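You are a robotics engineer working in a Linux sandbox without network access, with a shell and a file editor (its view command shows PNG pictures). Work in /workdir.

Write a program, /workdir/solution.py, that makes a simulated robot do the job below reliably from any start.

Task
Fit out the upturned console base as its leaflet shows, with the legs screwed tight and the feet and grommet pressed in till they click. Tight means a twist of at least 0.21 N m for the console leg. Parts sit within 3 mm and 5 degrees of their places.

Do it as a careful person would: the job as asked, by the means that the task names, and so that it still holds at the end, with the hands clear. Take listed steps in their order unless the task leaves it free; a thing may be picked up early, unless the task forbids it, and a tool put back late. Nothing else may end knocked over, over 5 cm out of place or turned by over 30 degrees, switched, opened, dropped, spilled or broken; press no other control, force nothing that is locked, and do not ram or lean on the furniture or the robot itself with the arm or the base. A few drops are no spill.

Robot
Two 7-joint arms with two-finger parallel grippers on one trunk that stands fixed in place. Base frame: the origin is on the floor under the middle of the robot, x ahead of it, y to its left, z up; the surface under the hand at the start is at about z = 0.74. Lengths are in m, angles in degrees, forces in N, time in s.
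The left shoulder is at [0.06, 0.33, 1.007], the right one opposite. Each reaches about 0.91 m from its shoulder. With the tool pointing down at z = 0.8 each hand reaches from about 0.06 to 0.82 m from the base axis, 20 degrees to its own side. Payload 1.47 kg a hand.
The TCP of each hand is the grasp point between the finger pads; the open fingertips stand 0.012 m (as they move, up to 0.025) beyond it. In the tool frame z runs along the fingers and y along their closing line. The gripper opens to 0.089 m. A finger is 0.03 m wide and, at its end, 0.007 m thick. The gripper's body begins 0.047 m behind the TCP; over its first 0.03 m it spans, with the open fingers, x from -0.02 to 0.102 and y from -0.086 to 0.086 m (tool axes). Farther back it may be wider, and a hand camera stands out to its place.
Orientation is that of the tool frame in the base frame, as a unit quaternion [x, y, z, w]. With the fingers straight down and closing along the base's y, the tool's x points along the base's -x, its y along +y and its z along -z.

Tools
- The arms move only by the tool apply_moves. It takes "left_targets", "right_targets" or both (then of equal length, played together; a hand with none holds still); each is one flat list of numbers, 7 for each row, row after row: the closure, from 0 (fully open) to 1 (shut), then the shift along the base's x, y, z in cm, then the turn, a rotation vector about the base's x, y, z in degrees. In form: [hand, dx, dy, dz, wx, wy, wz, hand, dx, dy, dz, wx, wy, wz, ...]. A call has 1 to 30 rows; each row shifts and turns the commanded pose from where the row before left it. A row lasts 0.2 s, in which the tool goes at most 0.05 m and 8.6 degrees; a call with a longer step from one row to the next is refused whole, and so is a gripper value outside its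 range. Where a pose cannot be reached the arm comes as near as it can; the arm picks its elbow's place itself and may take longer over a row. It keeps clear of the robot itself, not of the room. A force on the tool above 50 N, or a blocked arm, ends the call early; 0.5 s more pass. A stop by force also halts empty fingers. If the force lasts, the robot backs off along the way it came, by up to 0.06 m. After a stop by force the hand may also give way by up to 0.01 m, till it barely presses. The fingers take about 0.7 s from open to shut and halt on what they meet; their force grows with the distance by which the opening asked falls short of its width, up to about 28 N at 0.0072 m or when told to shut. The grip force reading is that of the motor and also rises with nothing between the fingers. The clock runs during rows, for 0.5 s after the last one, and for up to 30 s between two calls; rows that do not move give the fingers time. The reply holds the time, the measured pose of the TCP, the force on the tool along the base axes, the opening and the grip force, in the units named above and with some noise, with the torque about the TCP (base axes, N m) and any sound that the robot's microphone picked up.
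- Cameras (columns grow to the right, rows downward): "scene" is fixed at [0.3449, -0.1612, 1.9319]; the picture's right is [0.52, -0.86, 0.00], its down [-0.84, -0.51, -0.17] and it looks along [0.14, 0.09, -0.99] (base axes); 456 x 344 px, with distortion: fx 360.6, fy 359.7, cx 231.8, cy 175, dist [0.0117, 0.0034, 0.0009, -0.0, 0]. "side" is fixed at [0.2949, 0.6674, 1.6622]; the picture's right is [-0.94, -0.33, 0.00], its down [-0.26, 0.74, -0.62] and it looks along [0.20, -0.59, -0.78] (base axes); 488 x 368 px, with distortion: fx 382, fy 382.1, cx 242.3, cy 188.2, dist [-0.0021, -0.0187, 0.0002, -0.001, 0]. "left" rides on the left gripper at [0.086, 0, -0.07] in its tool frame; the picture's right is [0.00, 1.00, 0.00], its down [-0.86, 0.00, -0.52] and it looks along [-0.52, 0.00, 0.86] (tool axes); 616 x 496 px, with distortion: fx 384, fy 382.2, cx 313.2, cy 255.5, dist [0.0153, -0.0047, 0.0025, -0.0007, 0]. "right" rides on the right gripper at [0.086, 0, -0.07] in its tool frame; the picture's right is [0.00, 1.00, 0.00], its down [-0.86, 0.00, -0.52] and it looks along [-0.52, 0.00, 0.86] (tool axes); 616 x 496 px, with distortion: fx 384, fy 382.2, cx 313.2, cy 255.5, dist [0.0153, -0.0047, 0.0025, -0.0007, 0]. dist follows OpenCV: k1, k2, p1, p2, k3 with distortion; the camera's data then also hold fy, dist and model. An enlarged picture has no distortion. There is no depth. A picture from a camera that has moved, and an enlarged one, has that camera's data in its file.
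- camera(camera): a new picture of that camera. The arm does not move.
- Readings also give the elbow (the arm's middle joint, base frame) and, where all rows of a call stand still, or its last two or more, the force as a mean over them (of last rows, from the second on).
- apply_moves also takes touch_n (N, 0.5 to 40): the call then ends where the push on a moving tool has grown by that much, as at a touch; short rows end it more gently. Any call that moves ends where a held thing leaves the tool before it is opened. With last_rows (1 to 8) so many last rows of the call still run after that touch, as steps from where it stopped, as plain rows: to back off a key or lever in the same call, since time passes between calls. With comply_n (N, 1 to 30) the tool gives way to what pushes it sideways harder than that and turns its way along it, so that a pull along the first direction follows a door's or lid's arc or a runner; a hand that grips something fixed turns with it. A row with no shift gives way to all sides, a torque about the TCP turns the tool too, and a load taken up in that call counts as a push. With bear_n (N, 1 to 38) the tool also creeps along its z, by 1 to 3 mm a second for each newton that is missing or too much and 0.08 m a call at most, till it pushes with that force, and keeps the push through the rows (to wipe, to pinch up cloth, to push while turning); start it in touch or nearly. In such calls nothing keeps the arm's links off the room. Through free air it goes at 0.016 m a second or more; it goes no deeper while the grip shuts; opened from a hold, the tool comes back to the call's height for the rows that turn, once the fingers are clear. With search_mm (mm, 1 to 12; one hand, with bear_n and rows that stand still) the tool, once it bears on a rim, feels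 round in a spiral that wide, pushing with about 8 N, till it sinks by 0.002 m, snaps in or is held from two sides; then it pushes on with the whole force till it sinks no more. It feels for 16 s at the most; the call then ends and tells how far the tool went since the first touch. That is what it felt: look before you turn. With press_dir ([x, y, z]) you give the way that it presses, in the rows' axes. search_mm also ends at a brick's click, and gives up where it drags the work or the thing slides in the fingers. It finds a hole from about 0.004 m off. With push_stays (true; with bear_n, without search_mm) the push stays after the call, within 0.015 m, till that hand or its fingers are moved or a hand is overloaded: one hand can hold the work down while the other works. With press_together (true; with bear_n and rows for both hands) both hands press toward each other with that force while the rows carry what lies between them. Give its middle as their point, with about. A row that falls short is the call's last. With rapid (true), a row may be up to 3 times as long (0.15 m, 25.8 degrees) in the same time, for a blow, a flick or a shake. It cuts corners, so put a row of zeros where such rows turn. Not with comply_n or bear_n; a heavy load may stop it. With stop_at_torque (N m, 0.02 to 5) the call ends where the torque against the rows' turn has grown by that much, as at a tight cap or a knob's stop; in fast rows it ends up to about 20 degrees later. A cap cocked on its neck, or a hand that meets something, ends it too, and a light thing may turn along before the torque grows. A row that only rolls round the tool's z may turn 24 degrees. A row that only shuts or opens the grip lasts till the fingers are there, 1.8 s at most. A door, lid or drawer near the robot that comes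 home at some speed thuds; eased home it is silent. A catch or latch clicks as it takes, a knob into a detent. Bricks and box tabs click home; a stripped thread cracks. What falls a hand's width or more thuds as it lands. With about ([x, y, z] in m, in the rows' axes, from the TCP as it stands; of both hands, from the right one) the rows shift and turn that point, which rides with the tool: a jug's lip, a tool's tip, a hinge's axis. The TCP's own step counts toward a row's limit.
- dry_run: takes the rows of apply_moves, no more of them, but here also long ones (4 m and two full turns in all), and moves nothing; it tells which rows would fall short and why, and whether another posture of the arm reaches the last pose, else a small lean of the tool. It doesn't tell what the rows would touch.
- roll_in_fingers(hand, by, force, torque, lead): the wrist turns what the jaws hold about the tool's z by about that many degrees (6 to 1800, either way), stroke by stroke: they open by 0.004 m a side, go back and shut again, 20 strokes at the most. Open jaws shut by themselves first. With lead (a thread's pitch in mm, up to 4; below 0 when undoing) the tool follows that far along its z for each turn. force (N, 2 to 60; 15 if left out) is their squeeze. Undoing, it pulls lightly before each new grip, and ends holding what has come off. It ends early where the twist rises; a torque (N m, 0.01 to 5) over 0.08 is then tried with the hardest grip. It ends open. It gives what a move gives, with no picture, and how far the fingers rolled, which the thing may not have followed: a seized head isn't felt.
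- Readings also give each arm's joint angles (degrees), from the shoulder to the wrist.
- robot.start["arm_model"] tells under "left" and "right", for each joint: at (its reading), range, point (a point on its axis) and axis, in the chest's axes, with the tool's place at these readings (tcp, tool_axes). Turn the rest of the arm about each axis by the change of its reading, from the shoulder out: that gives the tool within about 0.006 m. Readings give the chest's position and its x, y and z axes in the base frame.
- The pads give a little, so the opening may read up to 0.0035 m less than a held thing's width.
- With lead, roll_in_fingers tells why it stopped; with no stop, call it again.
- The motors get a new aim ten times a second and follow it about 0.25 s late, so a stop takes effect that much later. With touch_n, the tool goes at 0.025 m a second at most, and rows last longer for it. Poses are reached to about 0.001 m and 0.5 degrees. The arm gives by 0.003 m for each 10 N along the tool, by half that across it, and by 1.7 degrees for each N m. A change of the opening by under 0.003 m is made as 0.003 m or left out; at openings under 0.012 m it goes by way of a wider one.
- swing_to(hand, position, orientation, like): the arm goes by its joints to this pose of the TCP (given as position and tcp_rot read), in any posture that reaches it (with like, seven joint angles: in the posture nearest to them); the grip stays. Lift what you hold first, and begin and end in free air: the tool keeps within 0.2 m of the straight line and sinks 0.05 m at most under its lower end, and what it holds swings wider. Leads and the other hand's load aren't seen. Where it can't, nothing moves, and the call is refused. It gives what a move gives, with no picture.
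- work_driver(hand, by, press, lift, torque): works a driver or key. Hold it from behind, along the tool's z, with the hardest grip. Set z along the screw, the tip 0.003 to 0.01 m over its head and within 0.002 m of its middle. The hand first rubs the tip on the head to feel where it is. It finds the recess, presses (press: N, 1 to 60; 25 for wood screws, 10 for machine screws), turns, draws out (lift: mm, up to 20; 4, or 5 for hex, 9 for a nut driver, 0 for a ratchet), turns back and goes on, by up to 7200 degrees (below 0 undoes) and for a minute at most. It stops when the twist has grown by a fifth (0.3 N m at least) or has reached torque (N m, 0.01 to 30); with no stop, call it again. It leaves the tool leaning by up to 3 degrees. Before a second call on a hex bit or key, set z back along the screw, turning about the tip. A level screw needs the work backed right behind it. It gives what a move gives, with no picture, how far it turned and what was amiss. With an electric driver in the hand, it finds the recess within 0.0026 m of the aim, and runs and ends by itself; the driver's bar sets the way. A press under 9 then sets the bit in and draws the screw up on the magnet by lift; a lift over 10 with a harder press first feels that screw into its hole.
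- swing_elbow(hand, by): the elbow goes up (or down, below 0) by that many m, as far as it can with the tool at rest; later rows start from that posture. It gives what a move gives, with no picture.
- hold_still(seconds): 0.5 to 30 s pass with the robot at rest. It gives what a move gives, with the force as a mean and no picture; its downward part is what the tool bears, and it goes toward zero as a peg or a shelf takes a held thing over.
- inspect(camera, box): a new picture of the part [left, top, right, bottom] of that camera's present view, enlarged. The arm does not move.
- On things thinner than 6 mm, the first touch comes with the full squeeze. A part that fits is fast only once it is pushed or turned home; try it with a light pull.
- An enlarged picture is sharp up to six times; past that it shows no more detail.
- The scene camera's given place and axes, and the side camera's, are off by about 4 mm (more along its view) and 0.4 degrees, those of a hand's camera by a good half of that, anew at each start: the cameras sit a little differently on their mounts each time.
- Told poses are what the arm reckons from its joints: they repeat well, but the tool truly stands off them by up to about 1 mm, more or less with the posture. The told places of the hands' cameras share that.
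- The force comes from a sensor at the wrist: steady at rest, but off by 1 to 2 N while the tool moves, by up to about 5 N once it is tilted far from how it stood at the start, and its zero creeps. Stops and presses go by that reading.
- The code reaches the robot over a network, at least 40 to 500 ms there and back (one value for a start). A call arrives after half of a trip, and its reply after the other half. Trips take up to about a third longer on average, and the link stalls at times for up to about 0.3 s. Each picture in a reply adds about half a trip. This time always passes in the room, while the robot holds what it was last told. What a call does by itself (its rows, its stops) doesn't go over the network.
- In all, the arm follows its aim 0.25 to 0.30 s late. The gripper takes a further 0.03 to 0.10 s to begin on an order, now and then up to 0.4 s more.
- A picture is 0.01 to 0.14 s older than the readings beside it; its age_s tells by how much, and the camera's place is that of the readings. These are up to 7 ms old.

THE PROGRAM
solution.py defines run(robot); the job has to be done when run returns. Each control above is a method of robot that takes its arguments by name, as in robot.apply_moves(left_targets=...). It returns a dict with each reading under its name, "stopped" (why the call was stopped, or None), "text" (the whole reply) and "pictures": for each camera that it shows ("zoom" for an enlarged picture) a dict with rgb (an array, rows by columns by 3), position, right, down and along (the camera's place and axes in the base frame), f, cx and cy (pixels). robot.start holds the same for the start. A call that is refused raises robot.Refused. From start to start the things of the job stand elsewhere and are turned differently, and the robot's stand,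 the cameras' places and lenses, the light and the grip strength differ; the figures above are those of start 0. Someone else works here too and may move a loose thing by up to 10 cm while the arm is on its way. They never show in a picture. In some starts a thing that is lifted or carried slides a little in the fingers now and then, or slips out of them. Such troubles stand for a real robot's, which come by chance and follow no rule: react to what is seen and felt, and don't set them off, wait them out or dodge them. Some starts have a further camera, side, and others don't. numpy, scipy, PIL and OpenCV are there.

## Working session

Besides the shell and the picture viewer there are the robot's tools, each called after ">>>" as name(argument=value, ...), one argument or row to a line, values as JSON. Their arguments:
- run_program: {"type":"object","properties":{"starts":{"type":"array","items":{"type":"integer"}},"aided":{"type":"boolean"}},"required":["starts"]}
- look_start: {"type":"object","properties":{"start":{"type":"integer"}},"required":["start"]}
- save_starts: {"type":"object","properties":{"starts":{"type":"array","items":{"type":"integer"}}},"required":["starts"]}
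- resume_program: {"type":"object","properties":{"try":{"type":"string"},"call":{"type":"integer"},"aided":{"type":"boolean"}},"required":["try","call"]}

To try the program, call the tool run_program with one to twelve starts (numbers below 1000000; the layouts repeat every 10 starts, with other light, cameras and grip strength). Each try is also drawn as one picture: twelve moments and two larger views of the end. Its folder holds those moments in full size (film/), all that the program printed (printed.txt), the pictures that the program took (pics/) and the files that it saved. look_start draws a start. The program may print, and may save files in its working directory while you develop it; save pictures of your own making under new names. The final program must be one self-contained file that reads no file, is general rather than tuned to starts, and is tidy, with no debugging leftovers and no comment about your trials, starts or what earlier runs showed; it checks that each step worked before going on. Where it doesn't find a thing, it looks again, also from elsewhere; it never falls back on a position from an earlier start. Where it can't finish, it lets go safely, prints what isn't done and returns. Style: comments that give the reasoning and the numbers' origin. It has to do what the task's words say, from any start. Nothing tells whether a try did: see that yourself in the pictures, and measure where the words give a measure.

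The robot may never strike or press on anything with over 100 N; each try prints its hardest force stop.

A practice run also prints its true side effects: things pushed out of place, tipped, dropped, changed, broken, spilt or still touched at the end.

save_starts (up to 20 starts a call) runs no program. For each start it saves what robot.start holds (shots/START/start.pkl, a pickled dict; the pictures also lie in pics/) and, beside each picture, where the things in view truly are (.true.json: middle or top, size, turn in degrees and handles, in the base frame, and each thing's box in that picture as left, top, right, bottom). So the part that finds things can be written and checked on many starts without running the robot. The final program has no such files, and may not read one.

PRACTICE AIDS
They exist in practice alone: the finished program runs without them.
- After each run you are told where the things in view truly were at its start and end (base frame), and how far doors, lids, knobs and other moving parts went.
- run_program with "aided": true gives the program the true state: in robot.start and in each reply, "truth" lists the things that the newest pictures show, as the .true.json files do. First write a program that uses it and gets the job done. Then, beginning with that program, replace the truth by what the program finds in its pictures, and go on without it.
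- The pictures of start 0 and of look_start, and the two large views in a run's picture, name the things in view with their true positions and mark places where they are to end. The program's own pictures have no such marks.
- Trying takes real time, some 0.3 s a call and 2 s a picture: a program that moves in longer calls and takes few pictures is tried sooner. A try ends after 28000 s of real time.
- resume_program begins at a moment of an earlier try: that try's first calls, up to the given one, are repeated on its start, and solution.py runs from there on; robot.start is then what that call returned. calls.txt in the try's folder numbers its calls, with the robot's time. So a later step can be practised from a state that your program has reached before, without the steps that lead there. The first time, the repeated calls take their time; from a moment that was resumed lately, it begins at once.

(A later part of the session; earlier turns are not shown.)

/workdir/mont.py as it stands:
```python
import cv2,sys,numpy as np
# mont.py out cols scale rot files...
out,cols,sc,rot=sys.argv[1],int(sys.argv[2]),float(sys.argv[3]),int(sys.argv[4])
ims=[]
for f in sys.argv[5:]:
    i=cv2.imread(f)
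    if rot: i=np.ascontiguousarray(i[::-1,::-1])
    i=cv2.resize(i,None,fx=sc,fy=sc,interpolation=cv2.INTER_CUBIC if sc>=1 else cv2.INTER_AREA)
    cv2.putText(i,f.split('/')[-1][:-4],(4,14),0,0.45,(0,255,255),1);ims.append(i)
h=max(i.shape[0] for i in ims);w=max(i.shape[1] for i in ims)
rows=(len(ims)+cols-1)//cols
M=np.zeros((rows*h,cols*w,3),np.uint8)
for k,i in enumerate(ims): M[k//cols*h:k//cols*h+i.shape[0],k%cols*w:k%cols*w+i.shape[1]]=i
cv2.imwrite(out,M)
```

View /workdir/v/a.png

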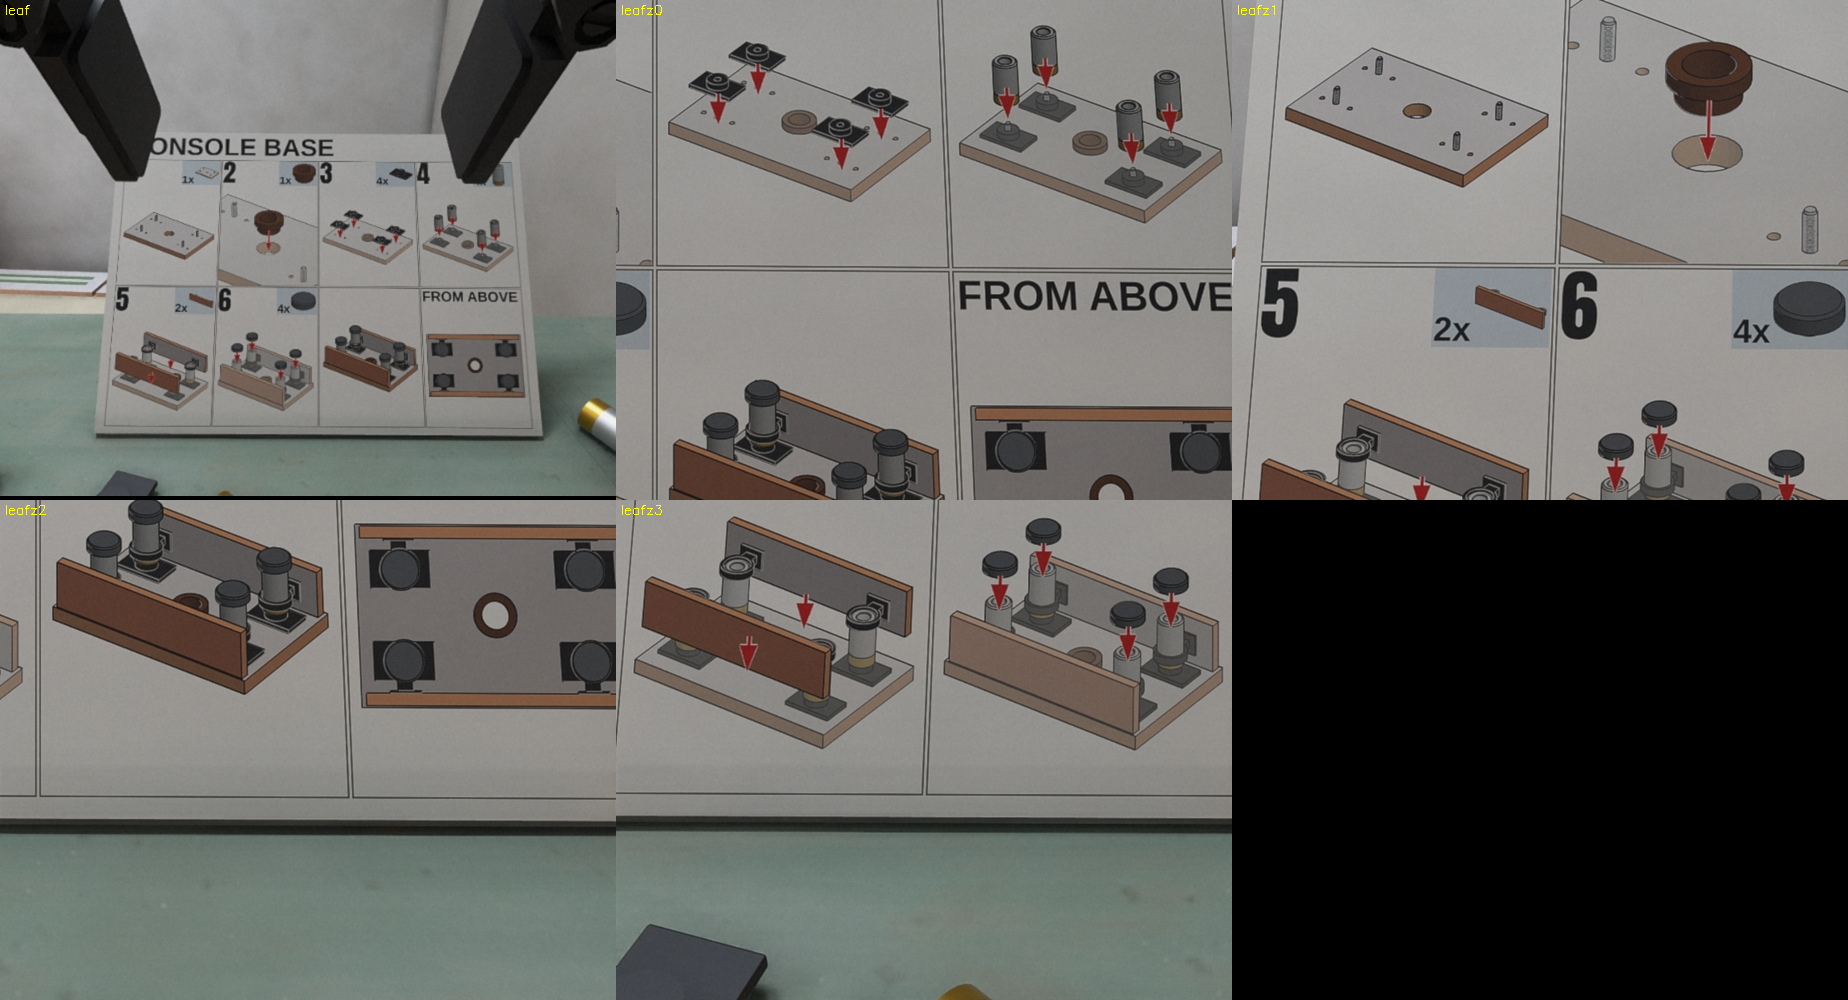

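View /workdir/v/b.png

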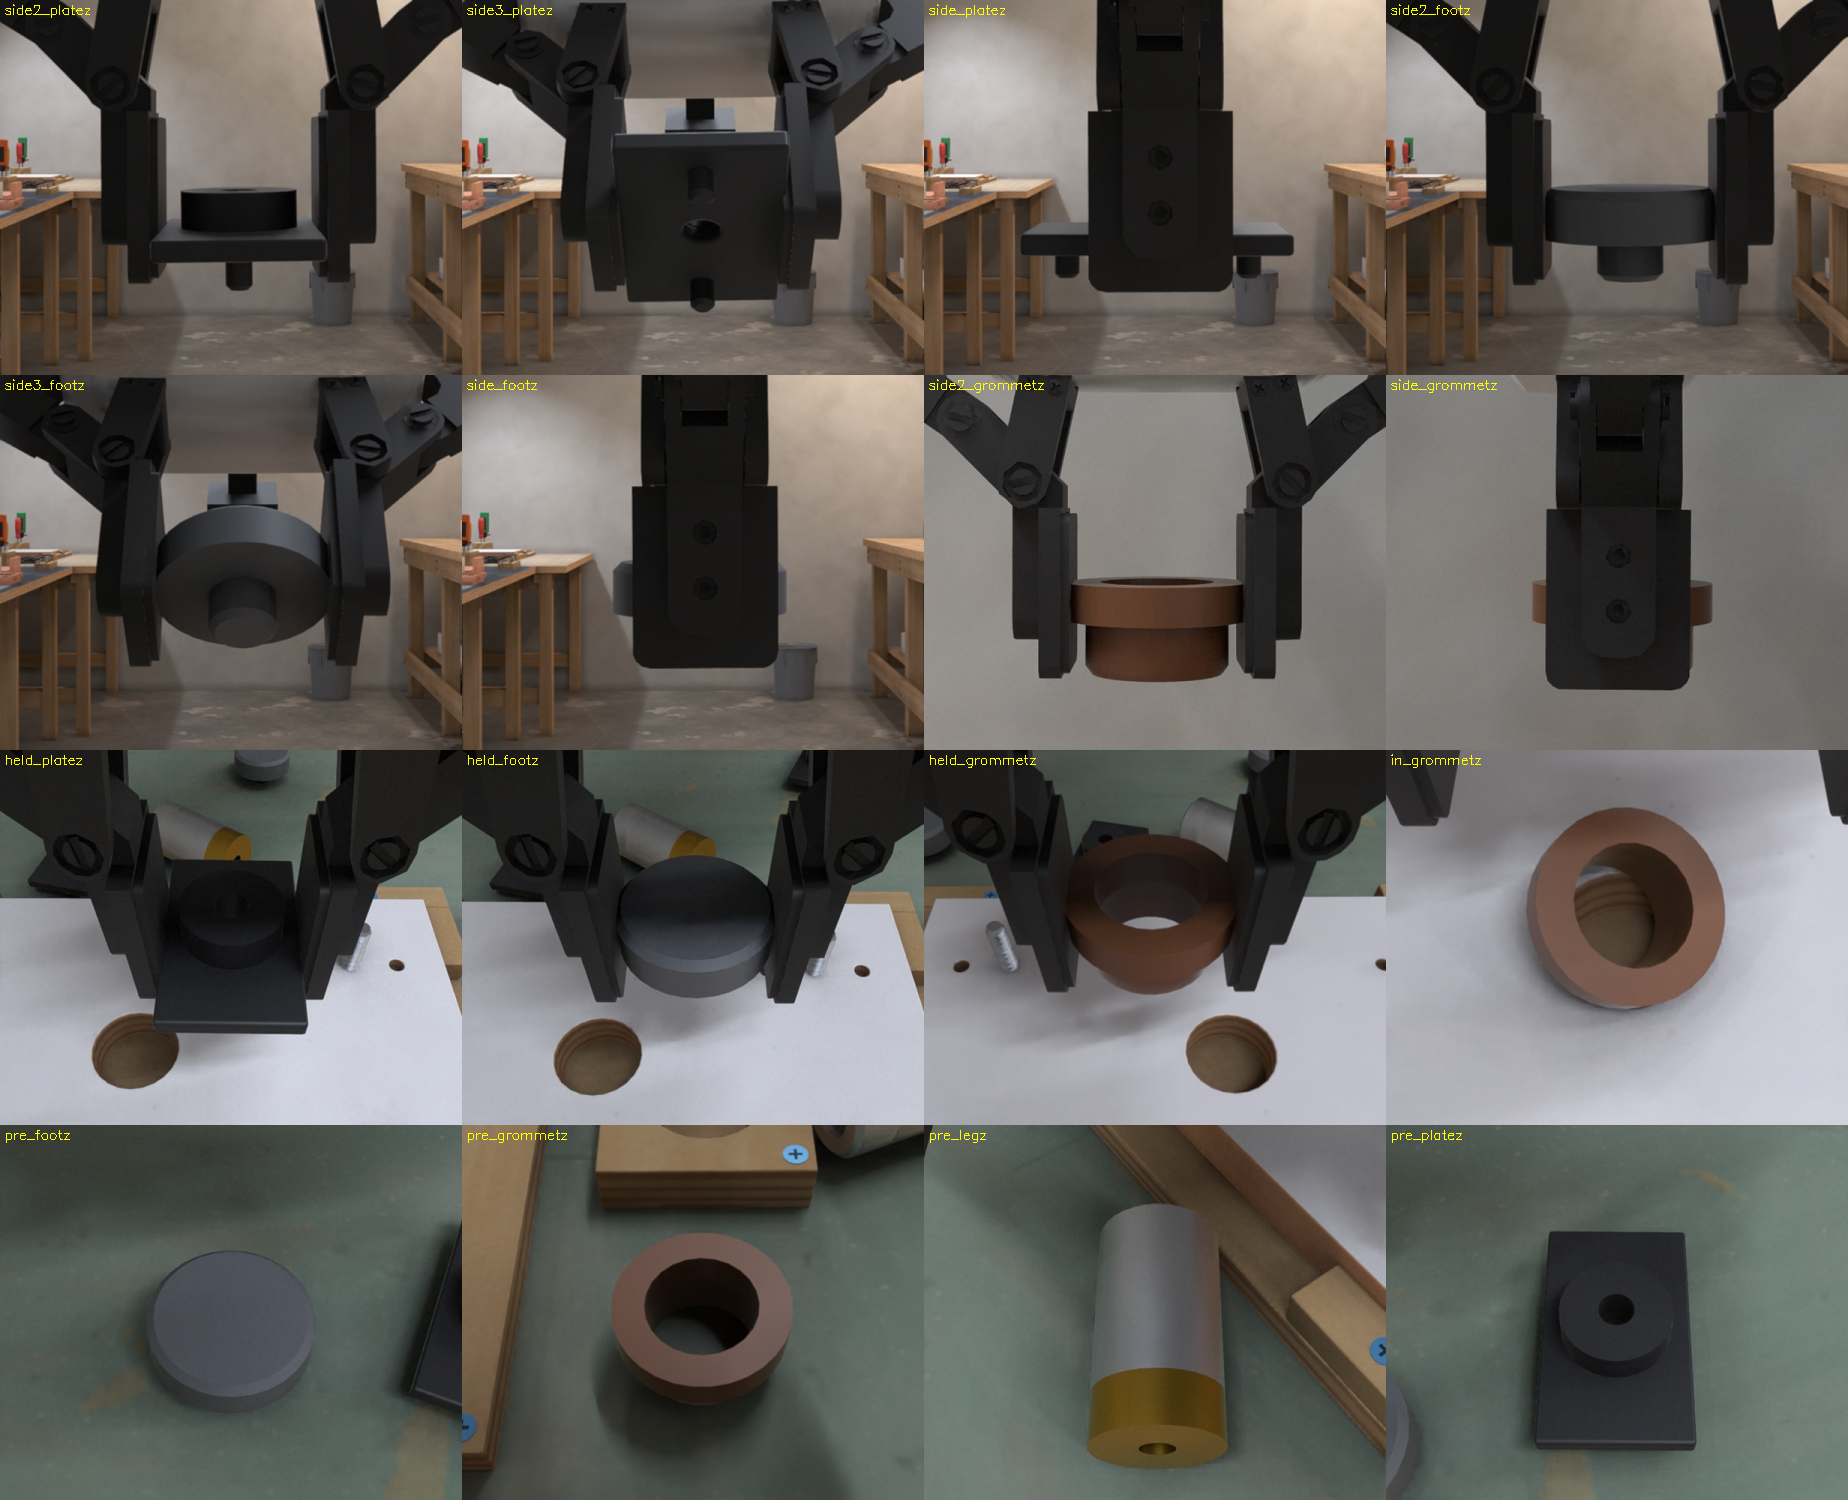

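View /workdir/runs/003_start0/film.png

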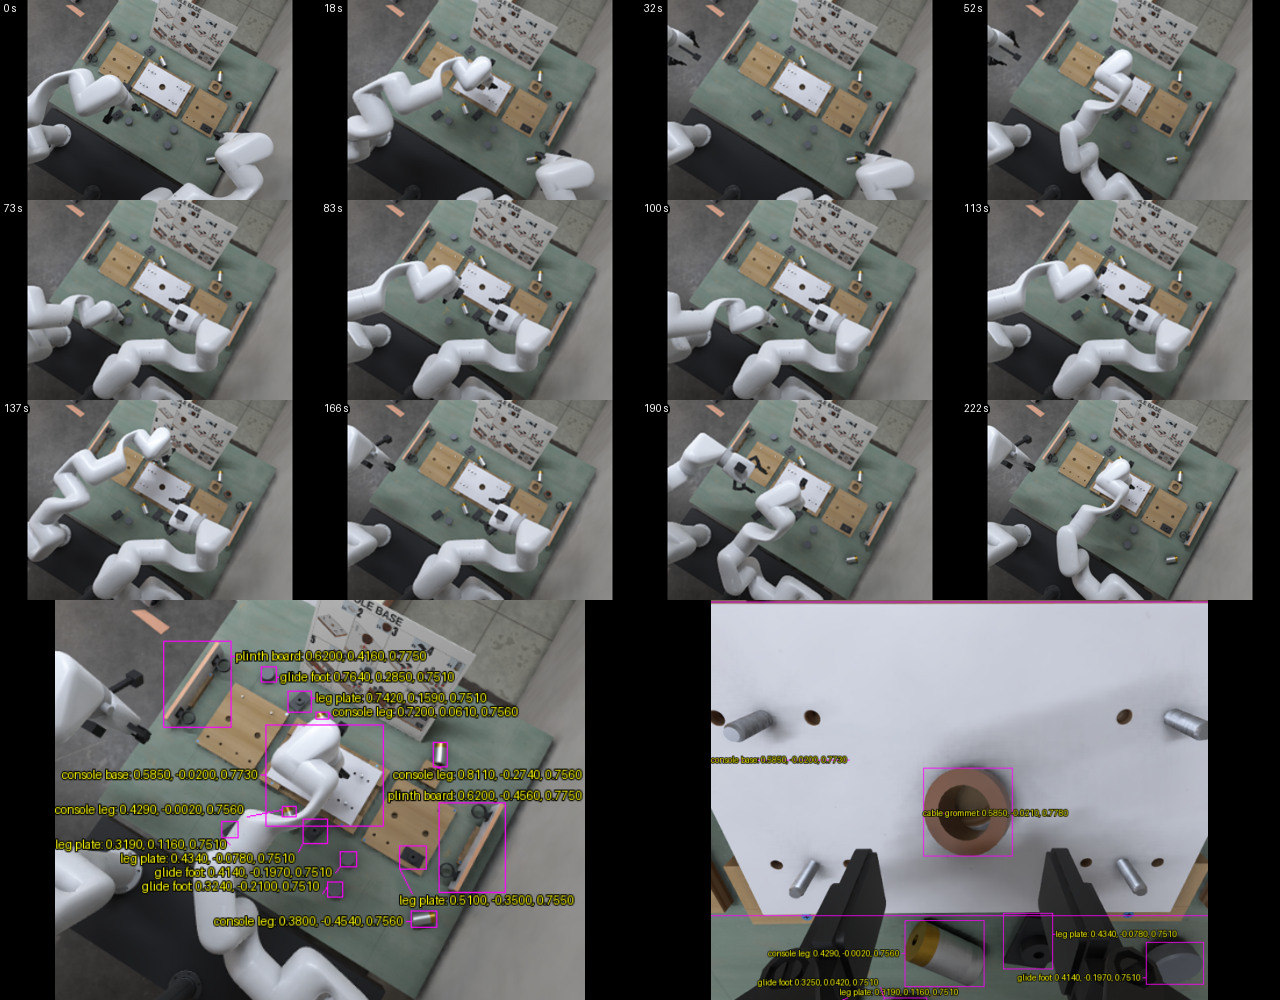

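```bash
cd /workdir; R=runs/003_start0; python3 mont.py v/a.png 5 0.6 1 $R/cal_left?.png $R/side_plate.png $R/side2_plate.png $R/side3_plate.png $R/side2_leg.png $R/side_grommet.png $R/held_plate.png
cat > ba.py <<'E'
import pickle,numpy as np,cv2
from scipy.spatial.transform import Rotation as Rot
from scipy.optimize import least_squares
R='runs/003_start0/'
H=np.array([[sx*0.05,sy*0.09+d,0] for sx in(-1,1) for sy in(-1,1) for d in(-0.022,0.022)]+[[0,0,0]])+[0.585,-0.02,0.768]
def pr(p,P,c):
    A=np.c_[p['right'],p['down'],p['along']];o=p['position']+A@c[:3];A=A@Rot.from_rotvec(c[3:]).as_matrix()
    d=(P-o)@A;return d[:,:2]/d[:,2:]*p['f']+[p['cx'],p['cy']]
for hand in('left','right'):
    obs=[]
    for k in range(9):
        p=pickle.load(open(f'{R}cal_{hand}{k}z.pkl','rb'));b=p['rgb'][...,2].astype(np.float32)
        uv=pr(p,H,np.zeros(6));s=p['f']/((H[8]-p['position'])@p['along'])
        ks=int(0.045*s)|1
        bg=cv2.morphologyEx(cv2.GaussianBlur(b,(0,0),1),cv2.MORPH_CLOSE,np.ones((ks,ks)))
        n,lab,st,ce=cv2.connectedComponentsWithStats((b<0.62*bg).astype(np.uint8))
        for j in range(9):
            a=np.pi*((0.018 if j==8 else 0.0032)*s)**2
            c=[i for i in range(1,n) if 0.55*a<st[i,4]<1.7*a and np.linalg.norm(ce[i]-uv[j])<0.008*s and 0.7<st[i,4]/st[i,2]/st[i,3]<0.88 and st[i,0]>0 and st[i,1]>0]
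            if len(c)==1: obs.append((p,j,ce[c[0]],k,s))
    t=np.linspace(0,2*np.pi,60,endpoint=False);C=np.c_[np.cos(t),np.sin(t),0*t]
    def res(x):
        P=H+x[6:].reshape(9,3);o=[]
        for p,j,u,k,s in obs:
            q=pr(p,P[j]+C*(0.018 if j==8 else 0.003),x[:6]);o.append(((q.max(0)+q.min(0))/2-u)/s*1000)
        return np.r_[np.ravel(o),x[:3]/0.003*0.1,x[3:6]/0.004*0.1]
    r=least_squares(res,np.zeros(33),x_scale=1e-3,loss='soft_l1',f_scale=0.3)
    np.set_printoptions(precision=2,suppress=True,linewidth=150)
    print(hand,len(obs),r.x[:3]*1000,np.degrees(r.x[3:6]),np.std(r.fun));print(((H+r.x[6:].reshape(9,3))-[0.585,-0.02,0.768]).T*1000)
    e=r.fun[:-6].reshape(-1,2)
    for k in range(9):
        m=[i for i,o in enumerate(obs) if o[3]==k]
        if m:print(k,len(m),e[m].mean(0),e[m].std(0))
E
python3 ba.py
```

```text
left 49 [-0.37  3.11 -3.14] [ 0.2  -0.14 -0.19] 0.08495416383088489
[[ -46.4   -46.37  -46.    -45.71   43.58   43.68   44.14   44.12   -1.1 ]
 [-115.75  -71.68   74.59  118.63 -116.01  -71.98   74.11  118.59    1.22]
 [   0.54    0.5     0.17    0.41    0.66    0.51    0.47   -0.11    0.41]]
0 6 [-0.05 -0.06] [0.06 0.07]
1 3 [ 0.13 -0.02] [0.02 0.03]
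2 3 [-0.21  0.02] [0.03 0.02]
3 6 [0.02 0.08] [0.07 0.06]
4 9 [ 0.03 -0.09] [0.04 0.05]
5 9 [-0.06  0.01] [0.05 0.04]
6 5 [0.06 0.05] [0.03 0.04]
7 3 [0.08 0.02] [0.03 0.03]
8 5 [0.02 0.06] [0.09 0.05]
right 39 [ 0.36 -0.98 -0.96] [-0.03  0.21  0.15] 0.06744060683822252
[[ -44.18  -44.3   -44.22  -35.33   45.85   45.87   46.04   45.7     0.88]
 [-116.54  -72.53   73.58   95.37 -116.51  -72.48   73.68  117.45    0.59]
 [   2.58    2.35    2.54  -17.1     2.45    2.51    2.49    3.25    2.63]]
0 5 [ 0.03 -0.03] [0.04 0.03]
1 3 [0.05 0.02] [0.04 0.03]
2 3 [-0.   -0.01] [0.03 0.03]
3 4 [-0.07 -0.06] [0.04 0.02]
4 5 [0.06 0.05] [0.04 0.04]
5 6 [0.02 0.04] [0.07 0.05]
6 6 [-0.01 -0.03] [0.03 0.06]
7 3 [-0.03  0.15] [0.04 0.03]
8 4 [-0.07 -0.08] [0.04 0.04]
```

View /workdir/v/a.png

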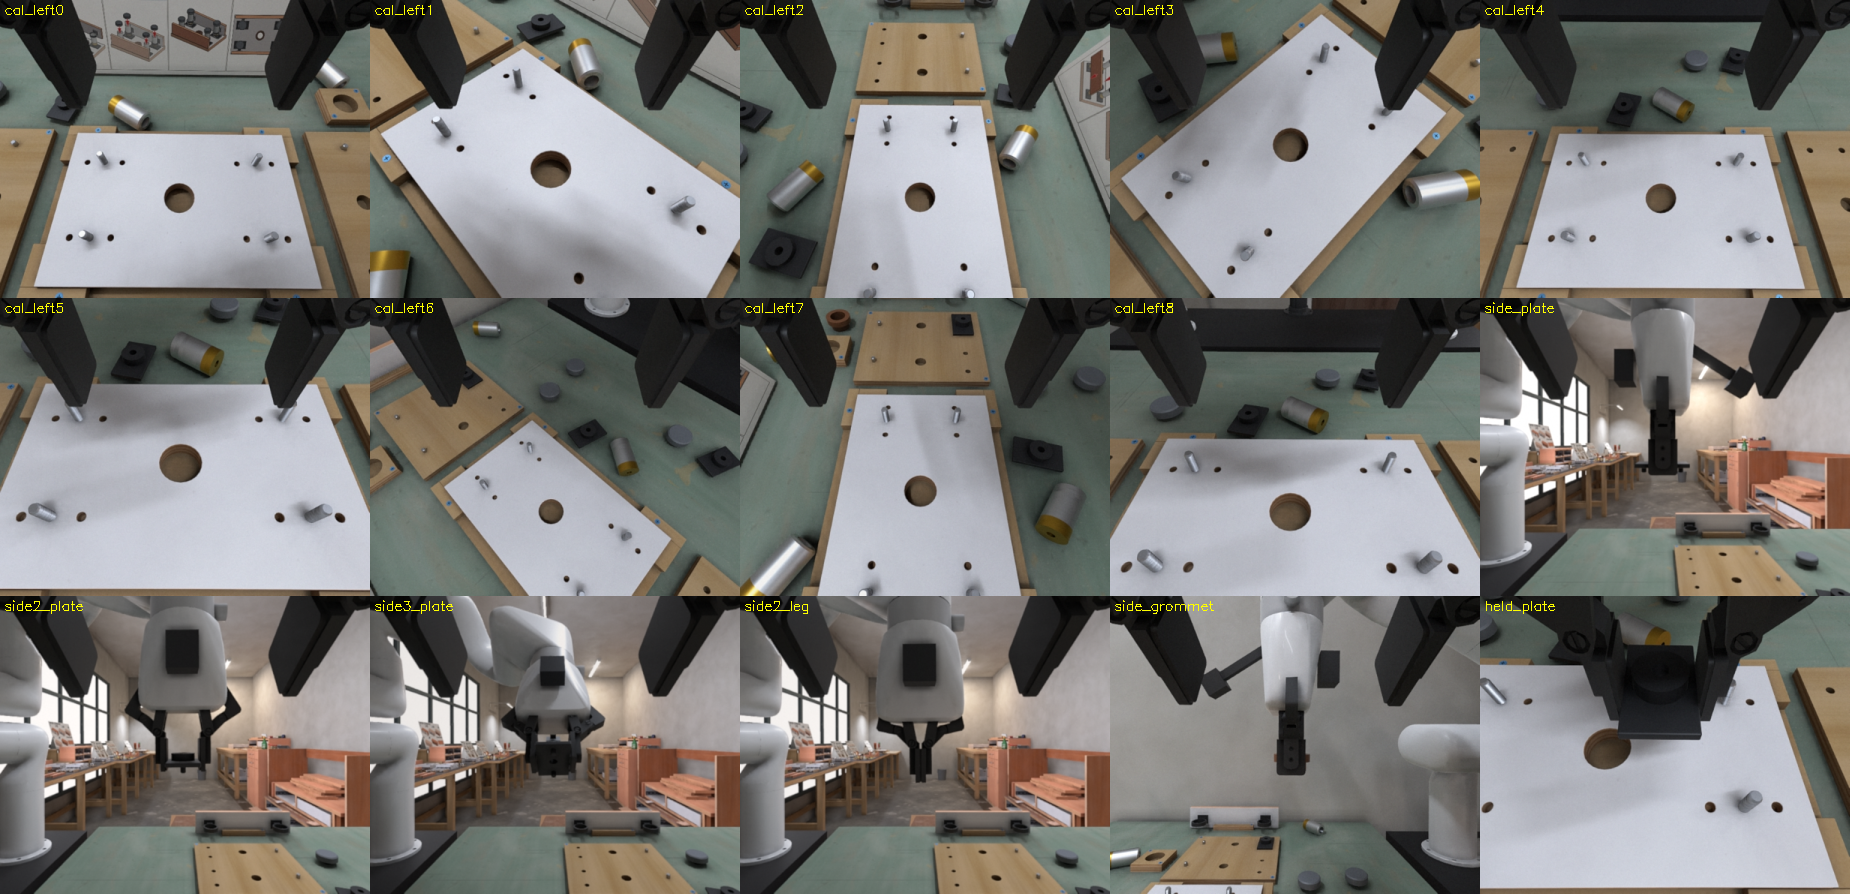

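```bash
cd /workdir; python3 mont.py v/a.png 5 0.6 1 $(for i in 1 2 3 4 6 8 11 12 13 14; do echo shots/$i/pics/000_left.png; done) $(for i in 1 5 6 7 9 15 16 17 18 19; do echo shots/$i/pics/000_right.png; done); python3 -c "
import pickle,numpy as np
for i in range(20):
    d=pickle.load(open(f'shots/{i}/start.pkl','rb'));p=d['pictures']['left'];q=d['pictures']['right']
    print(i,p['rgb'].shape,p['f'],p['fy'],p['cx'],p['cy'],p['dist'],np.round(p['position']-d['left_position'],4),p['along'],q['f'],len(d['pictures']))
import scipy,cv2;print(scipy.__version__,cv2.__version__,np.__version__)
"
```

```text
0 (496, 616, 3) 384.0 382.2 313.2 255.5 [ 0.0153 -0.0047  0.0025 -0.0007  0.    ] [-0.0867  0.0008  0.0692] [ 0.5173  0.0009 -0.8558] 384.0 4
1 (496, 616, 3) 384.0 382.2 313.2 255.5 [ 0.0153 -0.0047  0.0025 -0.0007  0.    ] [-0.0855  0.0011  0.0693] [ 0.5189 -0.0018 -0.8548] 384.0 4
2 (496, 616, 3) 384.0 382.2 313.2 255.5 [ 0.0153 -0.0047  0.0025 -0.0007  0.    ] [-0.0847  0.0004  0.0694] [ 0.5176 -0.0019 -0.8556] 384.0 4
3 (496, 616, 3) 384.0 382.2 313.2 255.5 [ 0.0153 -0.0047  0.0025 -0.0007  0.    ] [-0.0844  0.0012  0.0689] [ 5.174e-01  6.000e-04 -8.558e-01] 384.0 4
4 (496, 616, 3) 384.0 382.2 313.2 255.5 [ 0.0153 -0.0047  0.0025 -0.0007  0.    ] [-0.0841 -0.0005  0.0689] [ 5.169e-01  7.000e-04 -8.560e-01] 384.0 4
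5 (496, 616, 3) 384.0 382.2 313.2 255.5 [ 0.0153 -0.0047  0.0025 -0.0007  0.    ] [-0.0851 -0.0007  0.0696] [ 0.5148 -0.0017 -0.8573] 384.0 4
6 (496, 616, 3) 384.0 382.2 313.2 255.5 [ 0.0153 -0.0047  0.0025 -0.0007  0.    ] [-0.0848  0.0001  0.0692] [ 5.169e-01  6.000e-04 -8.560e-01] 384.0 4
7 (496, 616, 3) 384.0 382.2 313.2 255.5 [ 0.0153 -0.0047  0.0025 -0.0007  0.    ] [-0.0852 -0.0011  0.069 ] [ 0.5168 -0.0024 -0.8561] 384.0 4
8 (496, 616, 3) 384.0 382.2 313.2 255.5 [ 0.0153 -0.0047  0.0025 -0.0007  0.    ] [-0.0848  0.0004  0.0693] [ 5.162e-01 -7.000e-04 -8.565e-01] 384.0 4
9 (496, 616, 3) 384.0 382.2 313.2 255.5 [ 0.0153 -0.0047  0.0025 -0.0007  0.    ] [-0.0849 -0.0005  0.0695] [ 0.5167 -0.0011 -0.8562] 384.0 4
10 (496, 616, 3) 384.0 382.2 313.2 255.5 [ 0.0153 -0.0047  0.0025 -0.0007  0.    ] [-0.0853 -0.001   0.0691] [ 0.518  -0.001  -0.8555] 384.0 4
11 (496, 616, 3) 384.0 382.2 313.2 255.5 [ 0.0153 -0.0047  0.0025 -0.0007  0.    ] [-0.0865  0.0007  0.0696] [ 5.17e-01  1.00e-04 -8.56e-01] 384.0 4
12 (496, 616, 3) 384.0 382.2 313.2 255.5 [ 0.0153 -0.0047  0.0025 -0.0007  0.    ] [-0.0845 -0.0004  0.0692] [ 5.158e-01  7.000e-04 -8.567e-01] 384.0 4
13 (496, 616, 3) 384.0 382.2 313.2 255.5 [ 0.0153 -0.0047  0.0025 -0.0007  0.    ] [-0.0868  0.      0.0693] [ 5.182e-01  5.000e-04 -8.552e-01] 384.0 4
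14 (496, 616, 3) 384.0 382.2 313.2 255.5 [ 0.0153 -0.0047  0.0025 -0.0007  0.    ] [-0.0858 -0.0012  0.0694] [ 5.172e-01  5.000e-04 -8.558e-01] 384.0 4
15 (496, 616, 3) 384.0 382.2 313.2 255.5 [ 0.0153 -0.0047  0.0025 -0.0007  0.    ] [-0.0856  0.0013  0.0689] [ 5.184e-01  6.000e-04 -8.552e-01] 384.0 4
16 (496, 616, 3) 384.0 382.2 313.2 255.5 [ 0.0153 -0.0047  0.0025 -0.0007  0.    ] [-0.0862  0.0007  0.0691] [ 5.155e-01  1.000e-04 -8.569e-01] 384.0 4
17 (496, 616, 3) 384.0 382.2 313.2 255.5 [ 0.0153 -0.0047  0.0025 -0.0007  0.    ] [-0.085   0.0012  0.0694] [ 0.5166  0.0024 -0.8562] 384.0 4
18 (496, 616, 3) 384.0 382.2 313.2 255.5 [ 0.0153 -0.0047  0.0025 -0.0007  0.    ] [-0.0856 -0.0009  0.069 ] [ 5.177e-01 -6.000e-04 -8.556e-01] 384.0 4
19 (496, 616, 3) 384.0 382.2 313.2 255.5 [ 0.0153 -0.0047  0.0025 -0.0007  0.    ] [-0.0849 -0.0012  0.0688] [ 5.17e-01 -7.00e-04 -8.56e-01] 384.0 4
1.16.1 4.12.0 2.3.5
```

View /workdir/v/a.png

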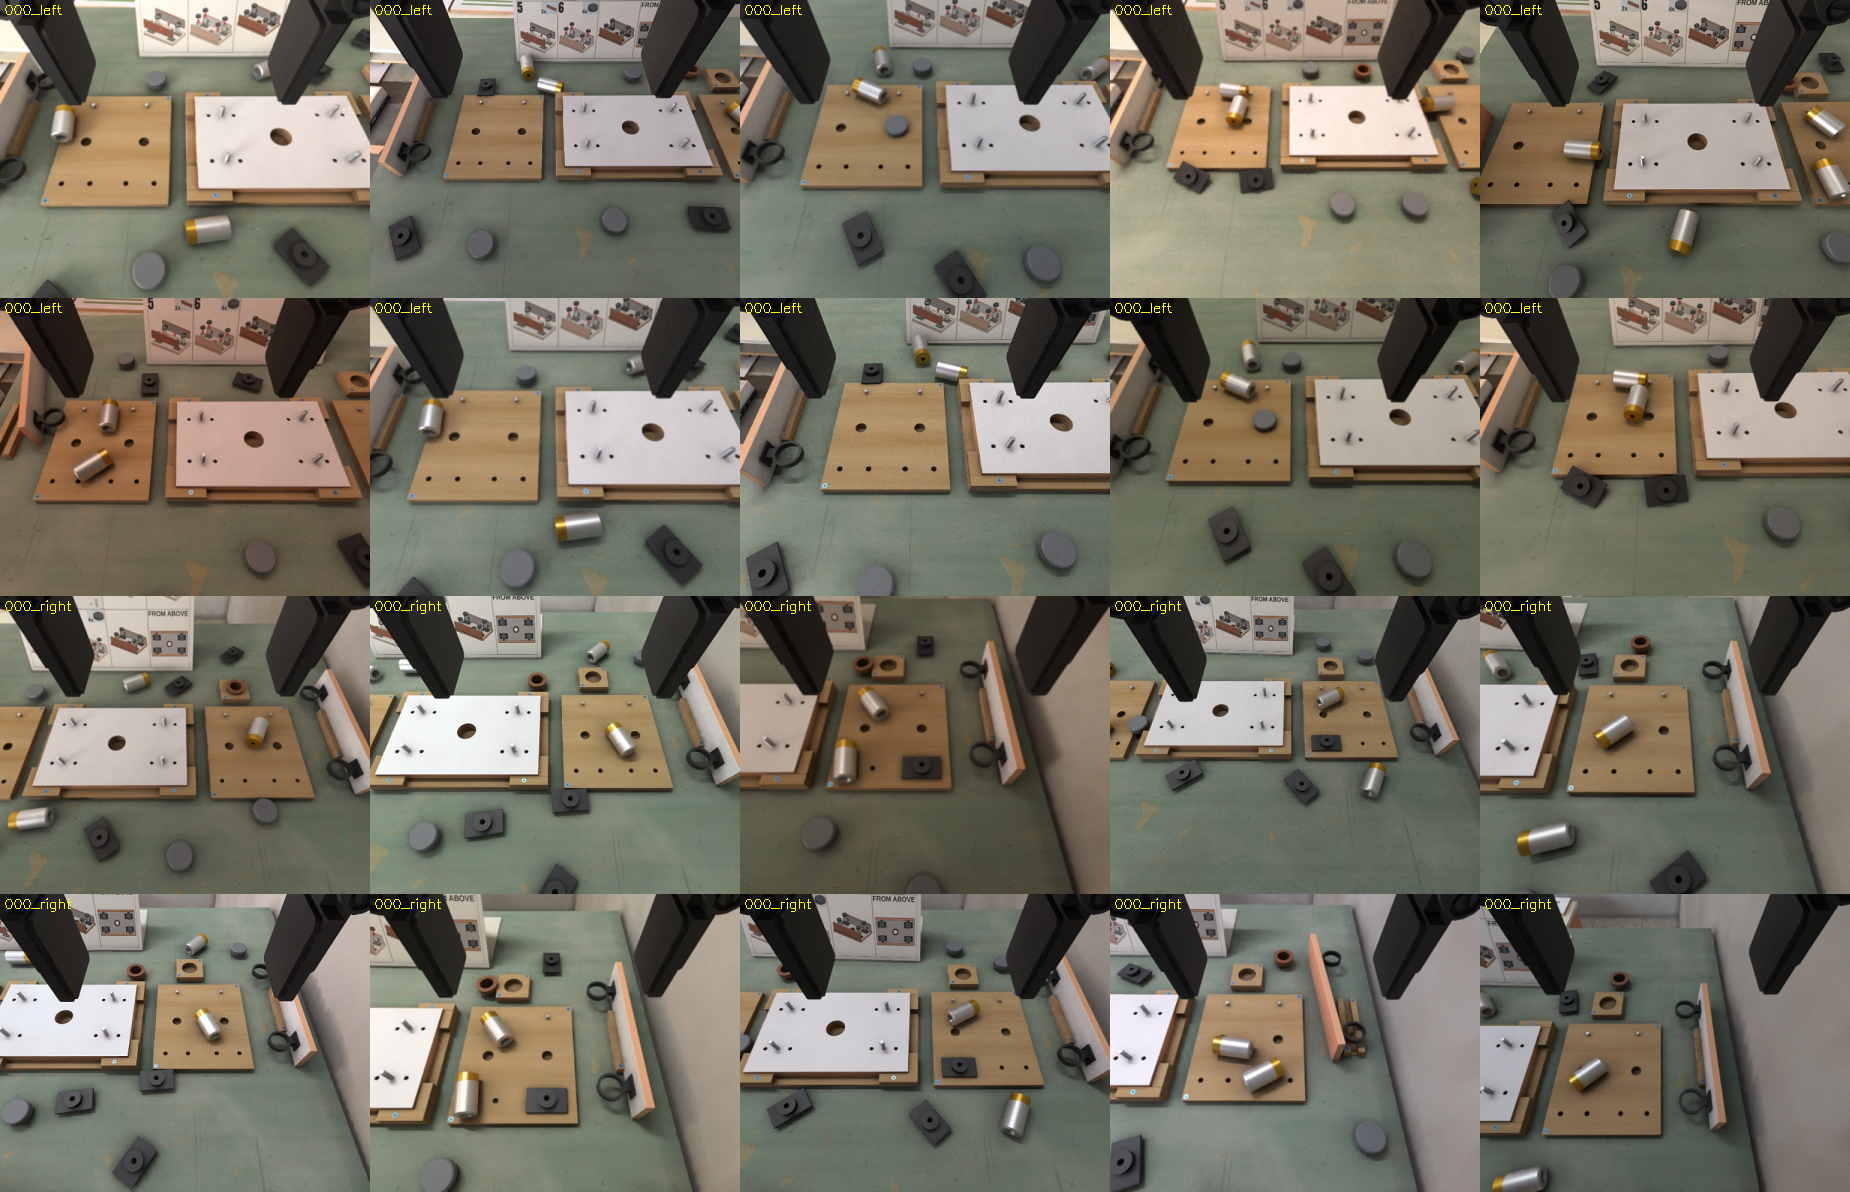

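```bash
cd /workdir; mkdir -p src; cat > src/a_geom.py <<'E'
import itertools

import cv2
import numpy as np
from scipy.optimize import least_squares
from scipy.spatial import ConvexHull
from scipy.spatial.transform import Rotation

MM = 0.001
UP = np.array([0.0, 0.0, 1.0])


# ---------------------------------------------------------------- poses (4 x 4 matrices)

def shift(x=0.0, y=0.0, z=0.0):
    pose = np.eye(4)
    pose[:3, 3] = x, y, z
    return pose


def turn(x=0.0, y=0.0, z=0.0):
    """A turn by a rotation vector in degrees."""
    pose = np.eye(4)
    pose[:3, :3] = cv2.Rodrigues(np.radians([x, y, z]))[0]
    return pose


def inverse(pose):
    return np.linalg.inv(pose)


def carry(pose, points):
    """Points (n x 3) in the frame that the pose, or each of a stack of poses, is given in."""
    return points @ np.swapaxes(pose[..., :3, :3], -1, -2) + pose[..., None, :3, 3]


def step_between(start, end):
    """The shift (m) and the rotation vector (degrees), in base axes, from one pose to another."""
    twist = Rotation.from_matrix(end[:3, :3] @ start[:3, :3].T).as_rotvec(degrees=True)
    return end[:3, 3] - start[:3, 3], twist


def stepped(pose, offset, twist):
    """The pose shifted, and turned about its own origin, in base axes."""
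    moved = turn(*twist) @ pose
    moved[:3, 3] = pose[:3, 3] + offset
    return moved


def heading_of(pose):
    return np.degrees(np.arctan2(pose[1, 0], pose[0, 0]))


def tilt_of(pose):
    return np.degrees(np.arccos(np.clip(pose[..., 2, 2], -1, 1)))


def downward(x, y, z, heading, lean=0.0):
    """A tool pose with the fingers down and the camera's side toward the heading.
    A lean above 0 swings the fingers toward the heading, which raises the camera."""
    return shift(x, y, z) @ turn(z=heading) @ turn(y=-lean) @ turn(x=180)


E
cat > src/arm0.py <<'E'
class Arm:
    def __init__(self, robot, name):
        self.robot, self.name, self.reply, self.closure = robot, name, robot.start, 0.0
        model = robot.start['arm_model'][name]
        chest = shift(*robot.start['chest position'])
        chest[:3, :3] = np.transpose(robot.start['chest axes'])
        self.zero, self.range = np.array(model['at']), np.array(model['range'])
        self.points = carry(chest, np.array(model['point']))
        self.axes = np.array(model['axis']) @ chest[:3, :3].T
        self.axes /= np.linalg.norm(self.axes, axis=1, keepdims=True)
        self.home = chest @ shift(*model['tcp'])
        self.home[:3, :3] = Rotation.from_matrix(chest[:3, :3] @ np.transpose(model['tool_axes'])).as_matrix()
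        self.shoulder = self.points[1]

    def chain(self, angles):
        pose = np.tile(np.eye(4), (len(angles), 1, 1))
        points, axes = [], []
        for point, axis, change in zip(self.points, self.axes, np.radians(angles - self.zero).T):
            points.append(pose[:, :3, :3] @ point + pose[:, :3, 3])
            axes.append(pose[:, :3, :3] @ axis)
            joint = np.tile(np.eye(4), (len(angles), 1, 1))
            joint[:, :3, :3] = Rotation.from_rotvec(np.outer(change, axis)).as_matrix()
            joint[:, :3, 3] = point - joint[:, :3, :3] @ point
            pose = pose @ joint
        return pose @ self.home, np.stack(points, 1), np.stack(axes, 1)

    def solve(self, poses):
        poses = np.reshape(poses, (-1, 4, 4))
        wrist = poses[:, :3, 3] - 0.247 * poses[:, :3, 2] - self.shoulder
        angles = np.tile([0.0, 15, 0, 100, 0, 65, 0], (len(poses), 1))
        angles[:, 0] = np.degrees(np.arctan2(wrist[:, 1], wrist[:, 0])) * np.sign(self.axes[0, 2])
        used = [0, 1, 3, 4, 5]
        for _ in range(14):
            tool, points, axes = self.chain(angles)
            error = np.c_[poses[:, :3, 3] - tool[:, :3, 3], 0.25 * (poses[:, :3, 2] - tool[:, :3, 2])]
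            slopes = np.concatenate([np.cross(axes, tool[:, None, :3, 3] - points),
                                     0.25 * np.cross(axes, tool[:, None, :3, 2])], 2)[:, used]
            change = np.linalg.solve(slopes @ slopes.transpose(0, 2, 1) + 2e-5 * np.eye(5), slopes @ error[..., None])
            change = np.degrees(change[..., 0])
            angles[:, used] += change / np.maximum(1, np.abs(change).max(1, keepdims=True) / 25)
        tool, points, axes = self.chain(angles)
        across = np.sum(np.cross(tool[:, :3, 0], poses[:, :3, 0]) * axes[:, 6], 1)
        angles[:, 6] = np.degrees(np.arctan2(across, np.sum(tool[:, :3, 0] * poses[:, :3, 0], 1)))
        inside = np.all((angles > self.range[:, 0] + 8) & (angles < self.range[:, 1] - 8), 1)
        return angles, inside & (np.linalg.norm(error, axis=1) < 0.5 * MM) & (angles[:, 3] > 42)

    def read(self, what):
        return np.array(self.reply[f'{self.name}_{what}'])

    @property
    def pose(self):
        pose = shift(*self.read('position'))
        pose[:3, :3] = Rotation.from_quat(self.read('tcp_rot')).as_matrix()
        return pose

    def swing(self, pose):
        q, ok = self.solve(pose)
        if not ok[0]: print('unreachable', pose[:3,3], q); return None
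        self.reply = self.robot.swing_to(hand=self.name, position=pose[:3, 3].tolist(),
            orientation=Rotation.from_matrix(pose[:3, :3]).as_quat().tolist(), like=q[0].tolist())
        return self.reply

    def rows(self, offset=(0,0,0), twist=(0,0,0), speed=0.2, still=0, **options):
        count = int(np.ceil(max(np.linalg.norm(offset) / (0.2 * speed), np.linalg.norm(twist) / 8)))
        rows = [[self.closure, *(np.array(offset) * 100 / count), *(np.array(twist) / count)] for _ in range(count)] + [[self.closure] + [0] * 6] * still
        for first in range(0, len(rows), 30):
            self.reply = self.robot.apply_moves(**{self.name + '_targets': np.ravel(rows[first:first + 30]).tolist()}, **options)
            if self.reply['stopped']: break
        return self.reply

    def move(self, pose, **kw):
        return self.rows(*step_between(self.pose, pose), **kw)

    def jaws(self, width, still=1):
        self.closure = float(np.clip(1 - width / 0.0888, 0, 1))
        return self.rows(still=still)

import pickle, time
np.set_printoptions(precision=4, suppress=True, linewidth=170)
def save(name,pic,**extra):
    pickle.dump(dict(pic,**extra),open(name+'.pkl','wb'))
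def snap(arm,name,P=None,rad=0.045):
    r=arm.robot.camera(camera=arm.name);pic=r['pictures'][arm.name];save(name,pic,tool=arm.pose,hand=arm.name,truth=r.get('truth'),width=float(arm.read('grip_width')))
    if P is not None:
        d=np.array(P)-pic['position'];z=d@pic['along']
        u,v=d@pic['right']/z*pic['f']+pic['cx'],d@pic['down']/z*pic['fy']+pic['cy'];h=rad*pic['f']/z
        H,W=pic['rgb'].shape[:2]
        b=[max(0,int(u-h*1.24)),max(0,int(v-h)),min(W,int(u+h*1.24)),min(H,int(v+h))]
        try: save(name+'z',arm.robot.inspect(camera=arm.name,box=b)['pictures']['zoom'],tool=arm.pose,hand=arm.name,truth=r.get('truth'),width=float(arm.read('grip_width')))
        except arm.robot.Refused as e: print(name,b,e)
def show(A,tag=''):
    r=A.reply
    extra=[l for l in r['text'].split('\n') if not l.startswith(('t:','left_','right_','chest','left joints','right joints'))]
    print(tag,'t',r['t'],A.read('position'),'F',A.read('force'),'T',A.read('ft_torque'),'w',A.read('grip_width'),A.read('finger_force'),extra)
E
cat > t1.py <<'E'
def run(robot):
    L=Arm(robot,'left');R=Arm(robot,'right')
    base=[t for t in robot.start['truth'] if t['name']=='console base'][0]['centre']
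    def sw(A,T):
        t=time.time();t0=max(L.reply['t'],R.reply['t'])
        try: r=A.swing(T)
        except robot.Refused as e: print('refused',e);return
        if r:
            d,w=step_between(A.pose,T);print('swing',round(time.time()-t,1),round(r['t']-t0,1),d*1000,w,A.read('joint angles'),A.read('joint angles')-A.solve(T)[0][0],r['stopped'])
    sw(R,downward(0.36,-0.33,1.05,0))
    for A,s in((L,1),(R,-1)):
        for k,(h,lean,z,dx) in enumerate([(0,0,0.95,0),(s*90,0,0.93,0),(-s*90,0,0.93,0),(0,25,0.93,0.03),(0,-20,0.9,-0.03),(-s*170,0,0.92,0)]):
            sw(A,downward(base[0]+dx,base[1],z,h,lean));A.rows(still=1);snap(A,f'cal_{A.name}{k}')
        k=0
        for x,ys in((0.45,(0.05,0.2,0.35)),(0.70,(0.35,0.2,0.05))):
            for y in ys:
                sw(A,downward(x-0.05,base[1]+s*y,1.08,0,20));A.rows(still=1);snap(A,f'sv_{A.name}{k}');k+=1
        if s==1:
            sw(A,downward(0.42,0.2,1.1,20,-55));snap(A,'room0');sw(A,downward(0.38,0.1,1.1,60,-55));snap(A,'room1');sw(A,downward(0.5,0.1,1.0,90,-50));snap(A,'room2')
        sw(A,downward(0.36,s*0.35,1.05,0))
E
cat src/a_geom.py src/arm0.py t1.py > solution.py; python3 -c "
import solution as S,pickle,numpy as np,time
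class R: start=pickle.load(open('shots/0/start.pkl','rb'))
for n,s in(('left',1),('right',-1)):
    A=S.Arm(R,n);print(A.solve(A.pose))
    P=[S.downward(0.585+dx,-0.02,z,h,lean) for (h,lean,z,dx) in[(0,0,0.95,0),(s*90,0,0.93,0),(-s*90,0,0.93,0),(0,25,0.93,0.03),(0,-20,0.9,-0.03),(-s*170,0,0.92,0)]]+[S.downward(0.42,0.2,1.1,20,-55),S.downward(0.38,0.1,1.1,60,-55),S.downward(0.5,0.1,1.0,90,-50),S.downward(0.65,0.03,1.08,0,20)]
    t=time.time();print(A.solve(np.array(P)),time.time()-t)
t=time.time();A.solve(np.array(P*100));print(time.time()-t)
print([min(pickle.load(open(f'shots/{i}/start.pkl','rb'))[n+'_elbow'][0] for n in('left','right')) for i in range(20)])
"
```

```text
(array([[  40.9717,   -8.4941,    0.    ,  109.3406,    0.002 ,   79.1499, -139.0195]]), array([ True]))
(array([[  33.6786,   33.2845,    0.    ,   73.7774,   -0.0001,   72.9345,   33.6858],
       [  33.6785,   33.7778,    0.    ,   76.2744,   -0.0001,   69.9443,  123.6858],
       [  33.6785,   33.7778,    0.    ,   76.2744,   -0.0001,   69.9443,  -56.3142],
       [  35.5118,   24.6128,    0.    ,   97.7953,  -22.9118,   39.0873,   51.0619],
       [  31.0637,   48.1156,    0.    ,   56.1312,   10.1787,   93.0172,   30.061 ],
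       [  33.6785,   34.1102,    0.    ,   77.3918,   -0.0001,   68.4945, -136.3142],
       [   3.9568,   20.7541,    0.    ,   76.8467,   26.4883,  131.7645,   32.67  ],
       [   6.3731,   -9.1066,    0.    ,  117.3098,   49.2199,   97.6171,   61.4224],
       [   9.0594,   -1.5684,    0.    ,  124.5038,   57.9373,   63.2018,   68.2063],
       [  30.1061,   23.6992,    0.    ,   73.1938,  -10.8228,   66.0106,   33.0341]]), array([ True,  True,  True,  True,  True,  True,  True,  True,  True,  True])) 0.004092693328857422
(array([[-10.0656, -13.9357,   0.    , 113.3676,   0.0052,  80.5636, 169.9341]]), array([False]))
(array([[  30.567 ,   28.3288,    0.    ,   81.5121,    0.0053,   70.1546,   30.5654],
       [  30.567 ,   28.9931,    0.    ,   83.7914,    0.0053,   67.2111,  120.5653],
       [  30.567 ,   28.9931,    0.    ,   83.7914,    0.0053,   67.2111,  -59.4347],
       [  32.0582,   20.4979,    0.    ,  104.1558,  -22.483 ,   35.9014,   48.1131],
       [  28.1655,   42.0668,    0.    ,   66.2907,    9.2965,   89.4358,   26.6159],
       [  30.567 ,   29.4025,    0.    ,   84.8189,    0.0053,   65.7741, -139.4348],
       [  45.1356,   69.8787,    0.    ,    0.    ,   25.379 ,  147.1961,   40.1072],
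       [  55.719 ,   65.55  ,    0.    ,    5.0518,   -5.4942,  159.169 ,   -7.7823],
       [  57.1623,   76.4648,    0.    ,    0.    ,  -33.2883,  140.3383,  -50.5163],
       [  35.0065,   32.8021,    0.    ,   59.0825,  -11.9079,   71.8817,   37.1016]]), array([ True,  True,  True,  True,  True,  True, False, False, False,  True])) 0.0037200450897216797
0.03754591941833496
[0.06, 0.0871, 0.0481, 0.0582, 0.0329, 0.052, 0.033, 0.007, 0.0311, 0.0451, 0.0149, 0.0691, 0.0739, 0.0299, 0.0059, -0.0061, 0.0739, 0.0511, 0.0511, 0.0549]
```

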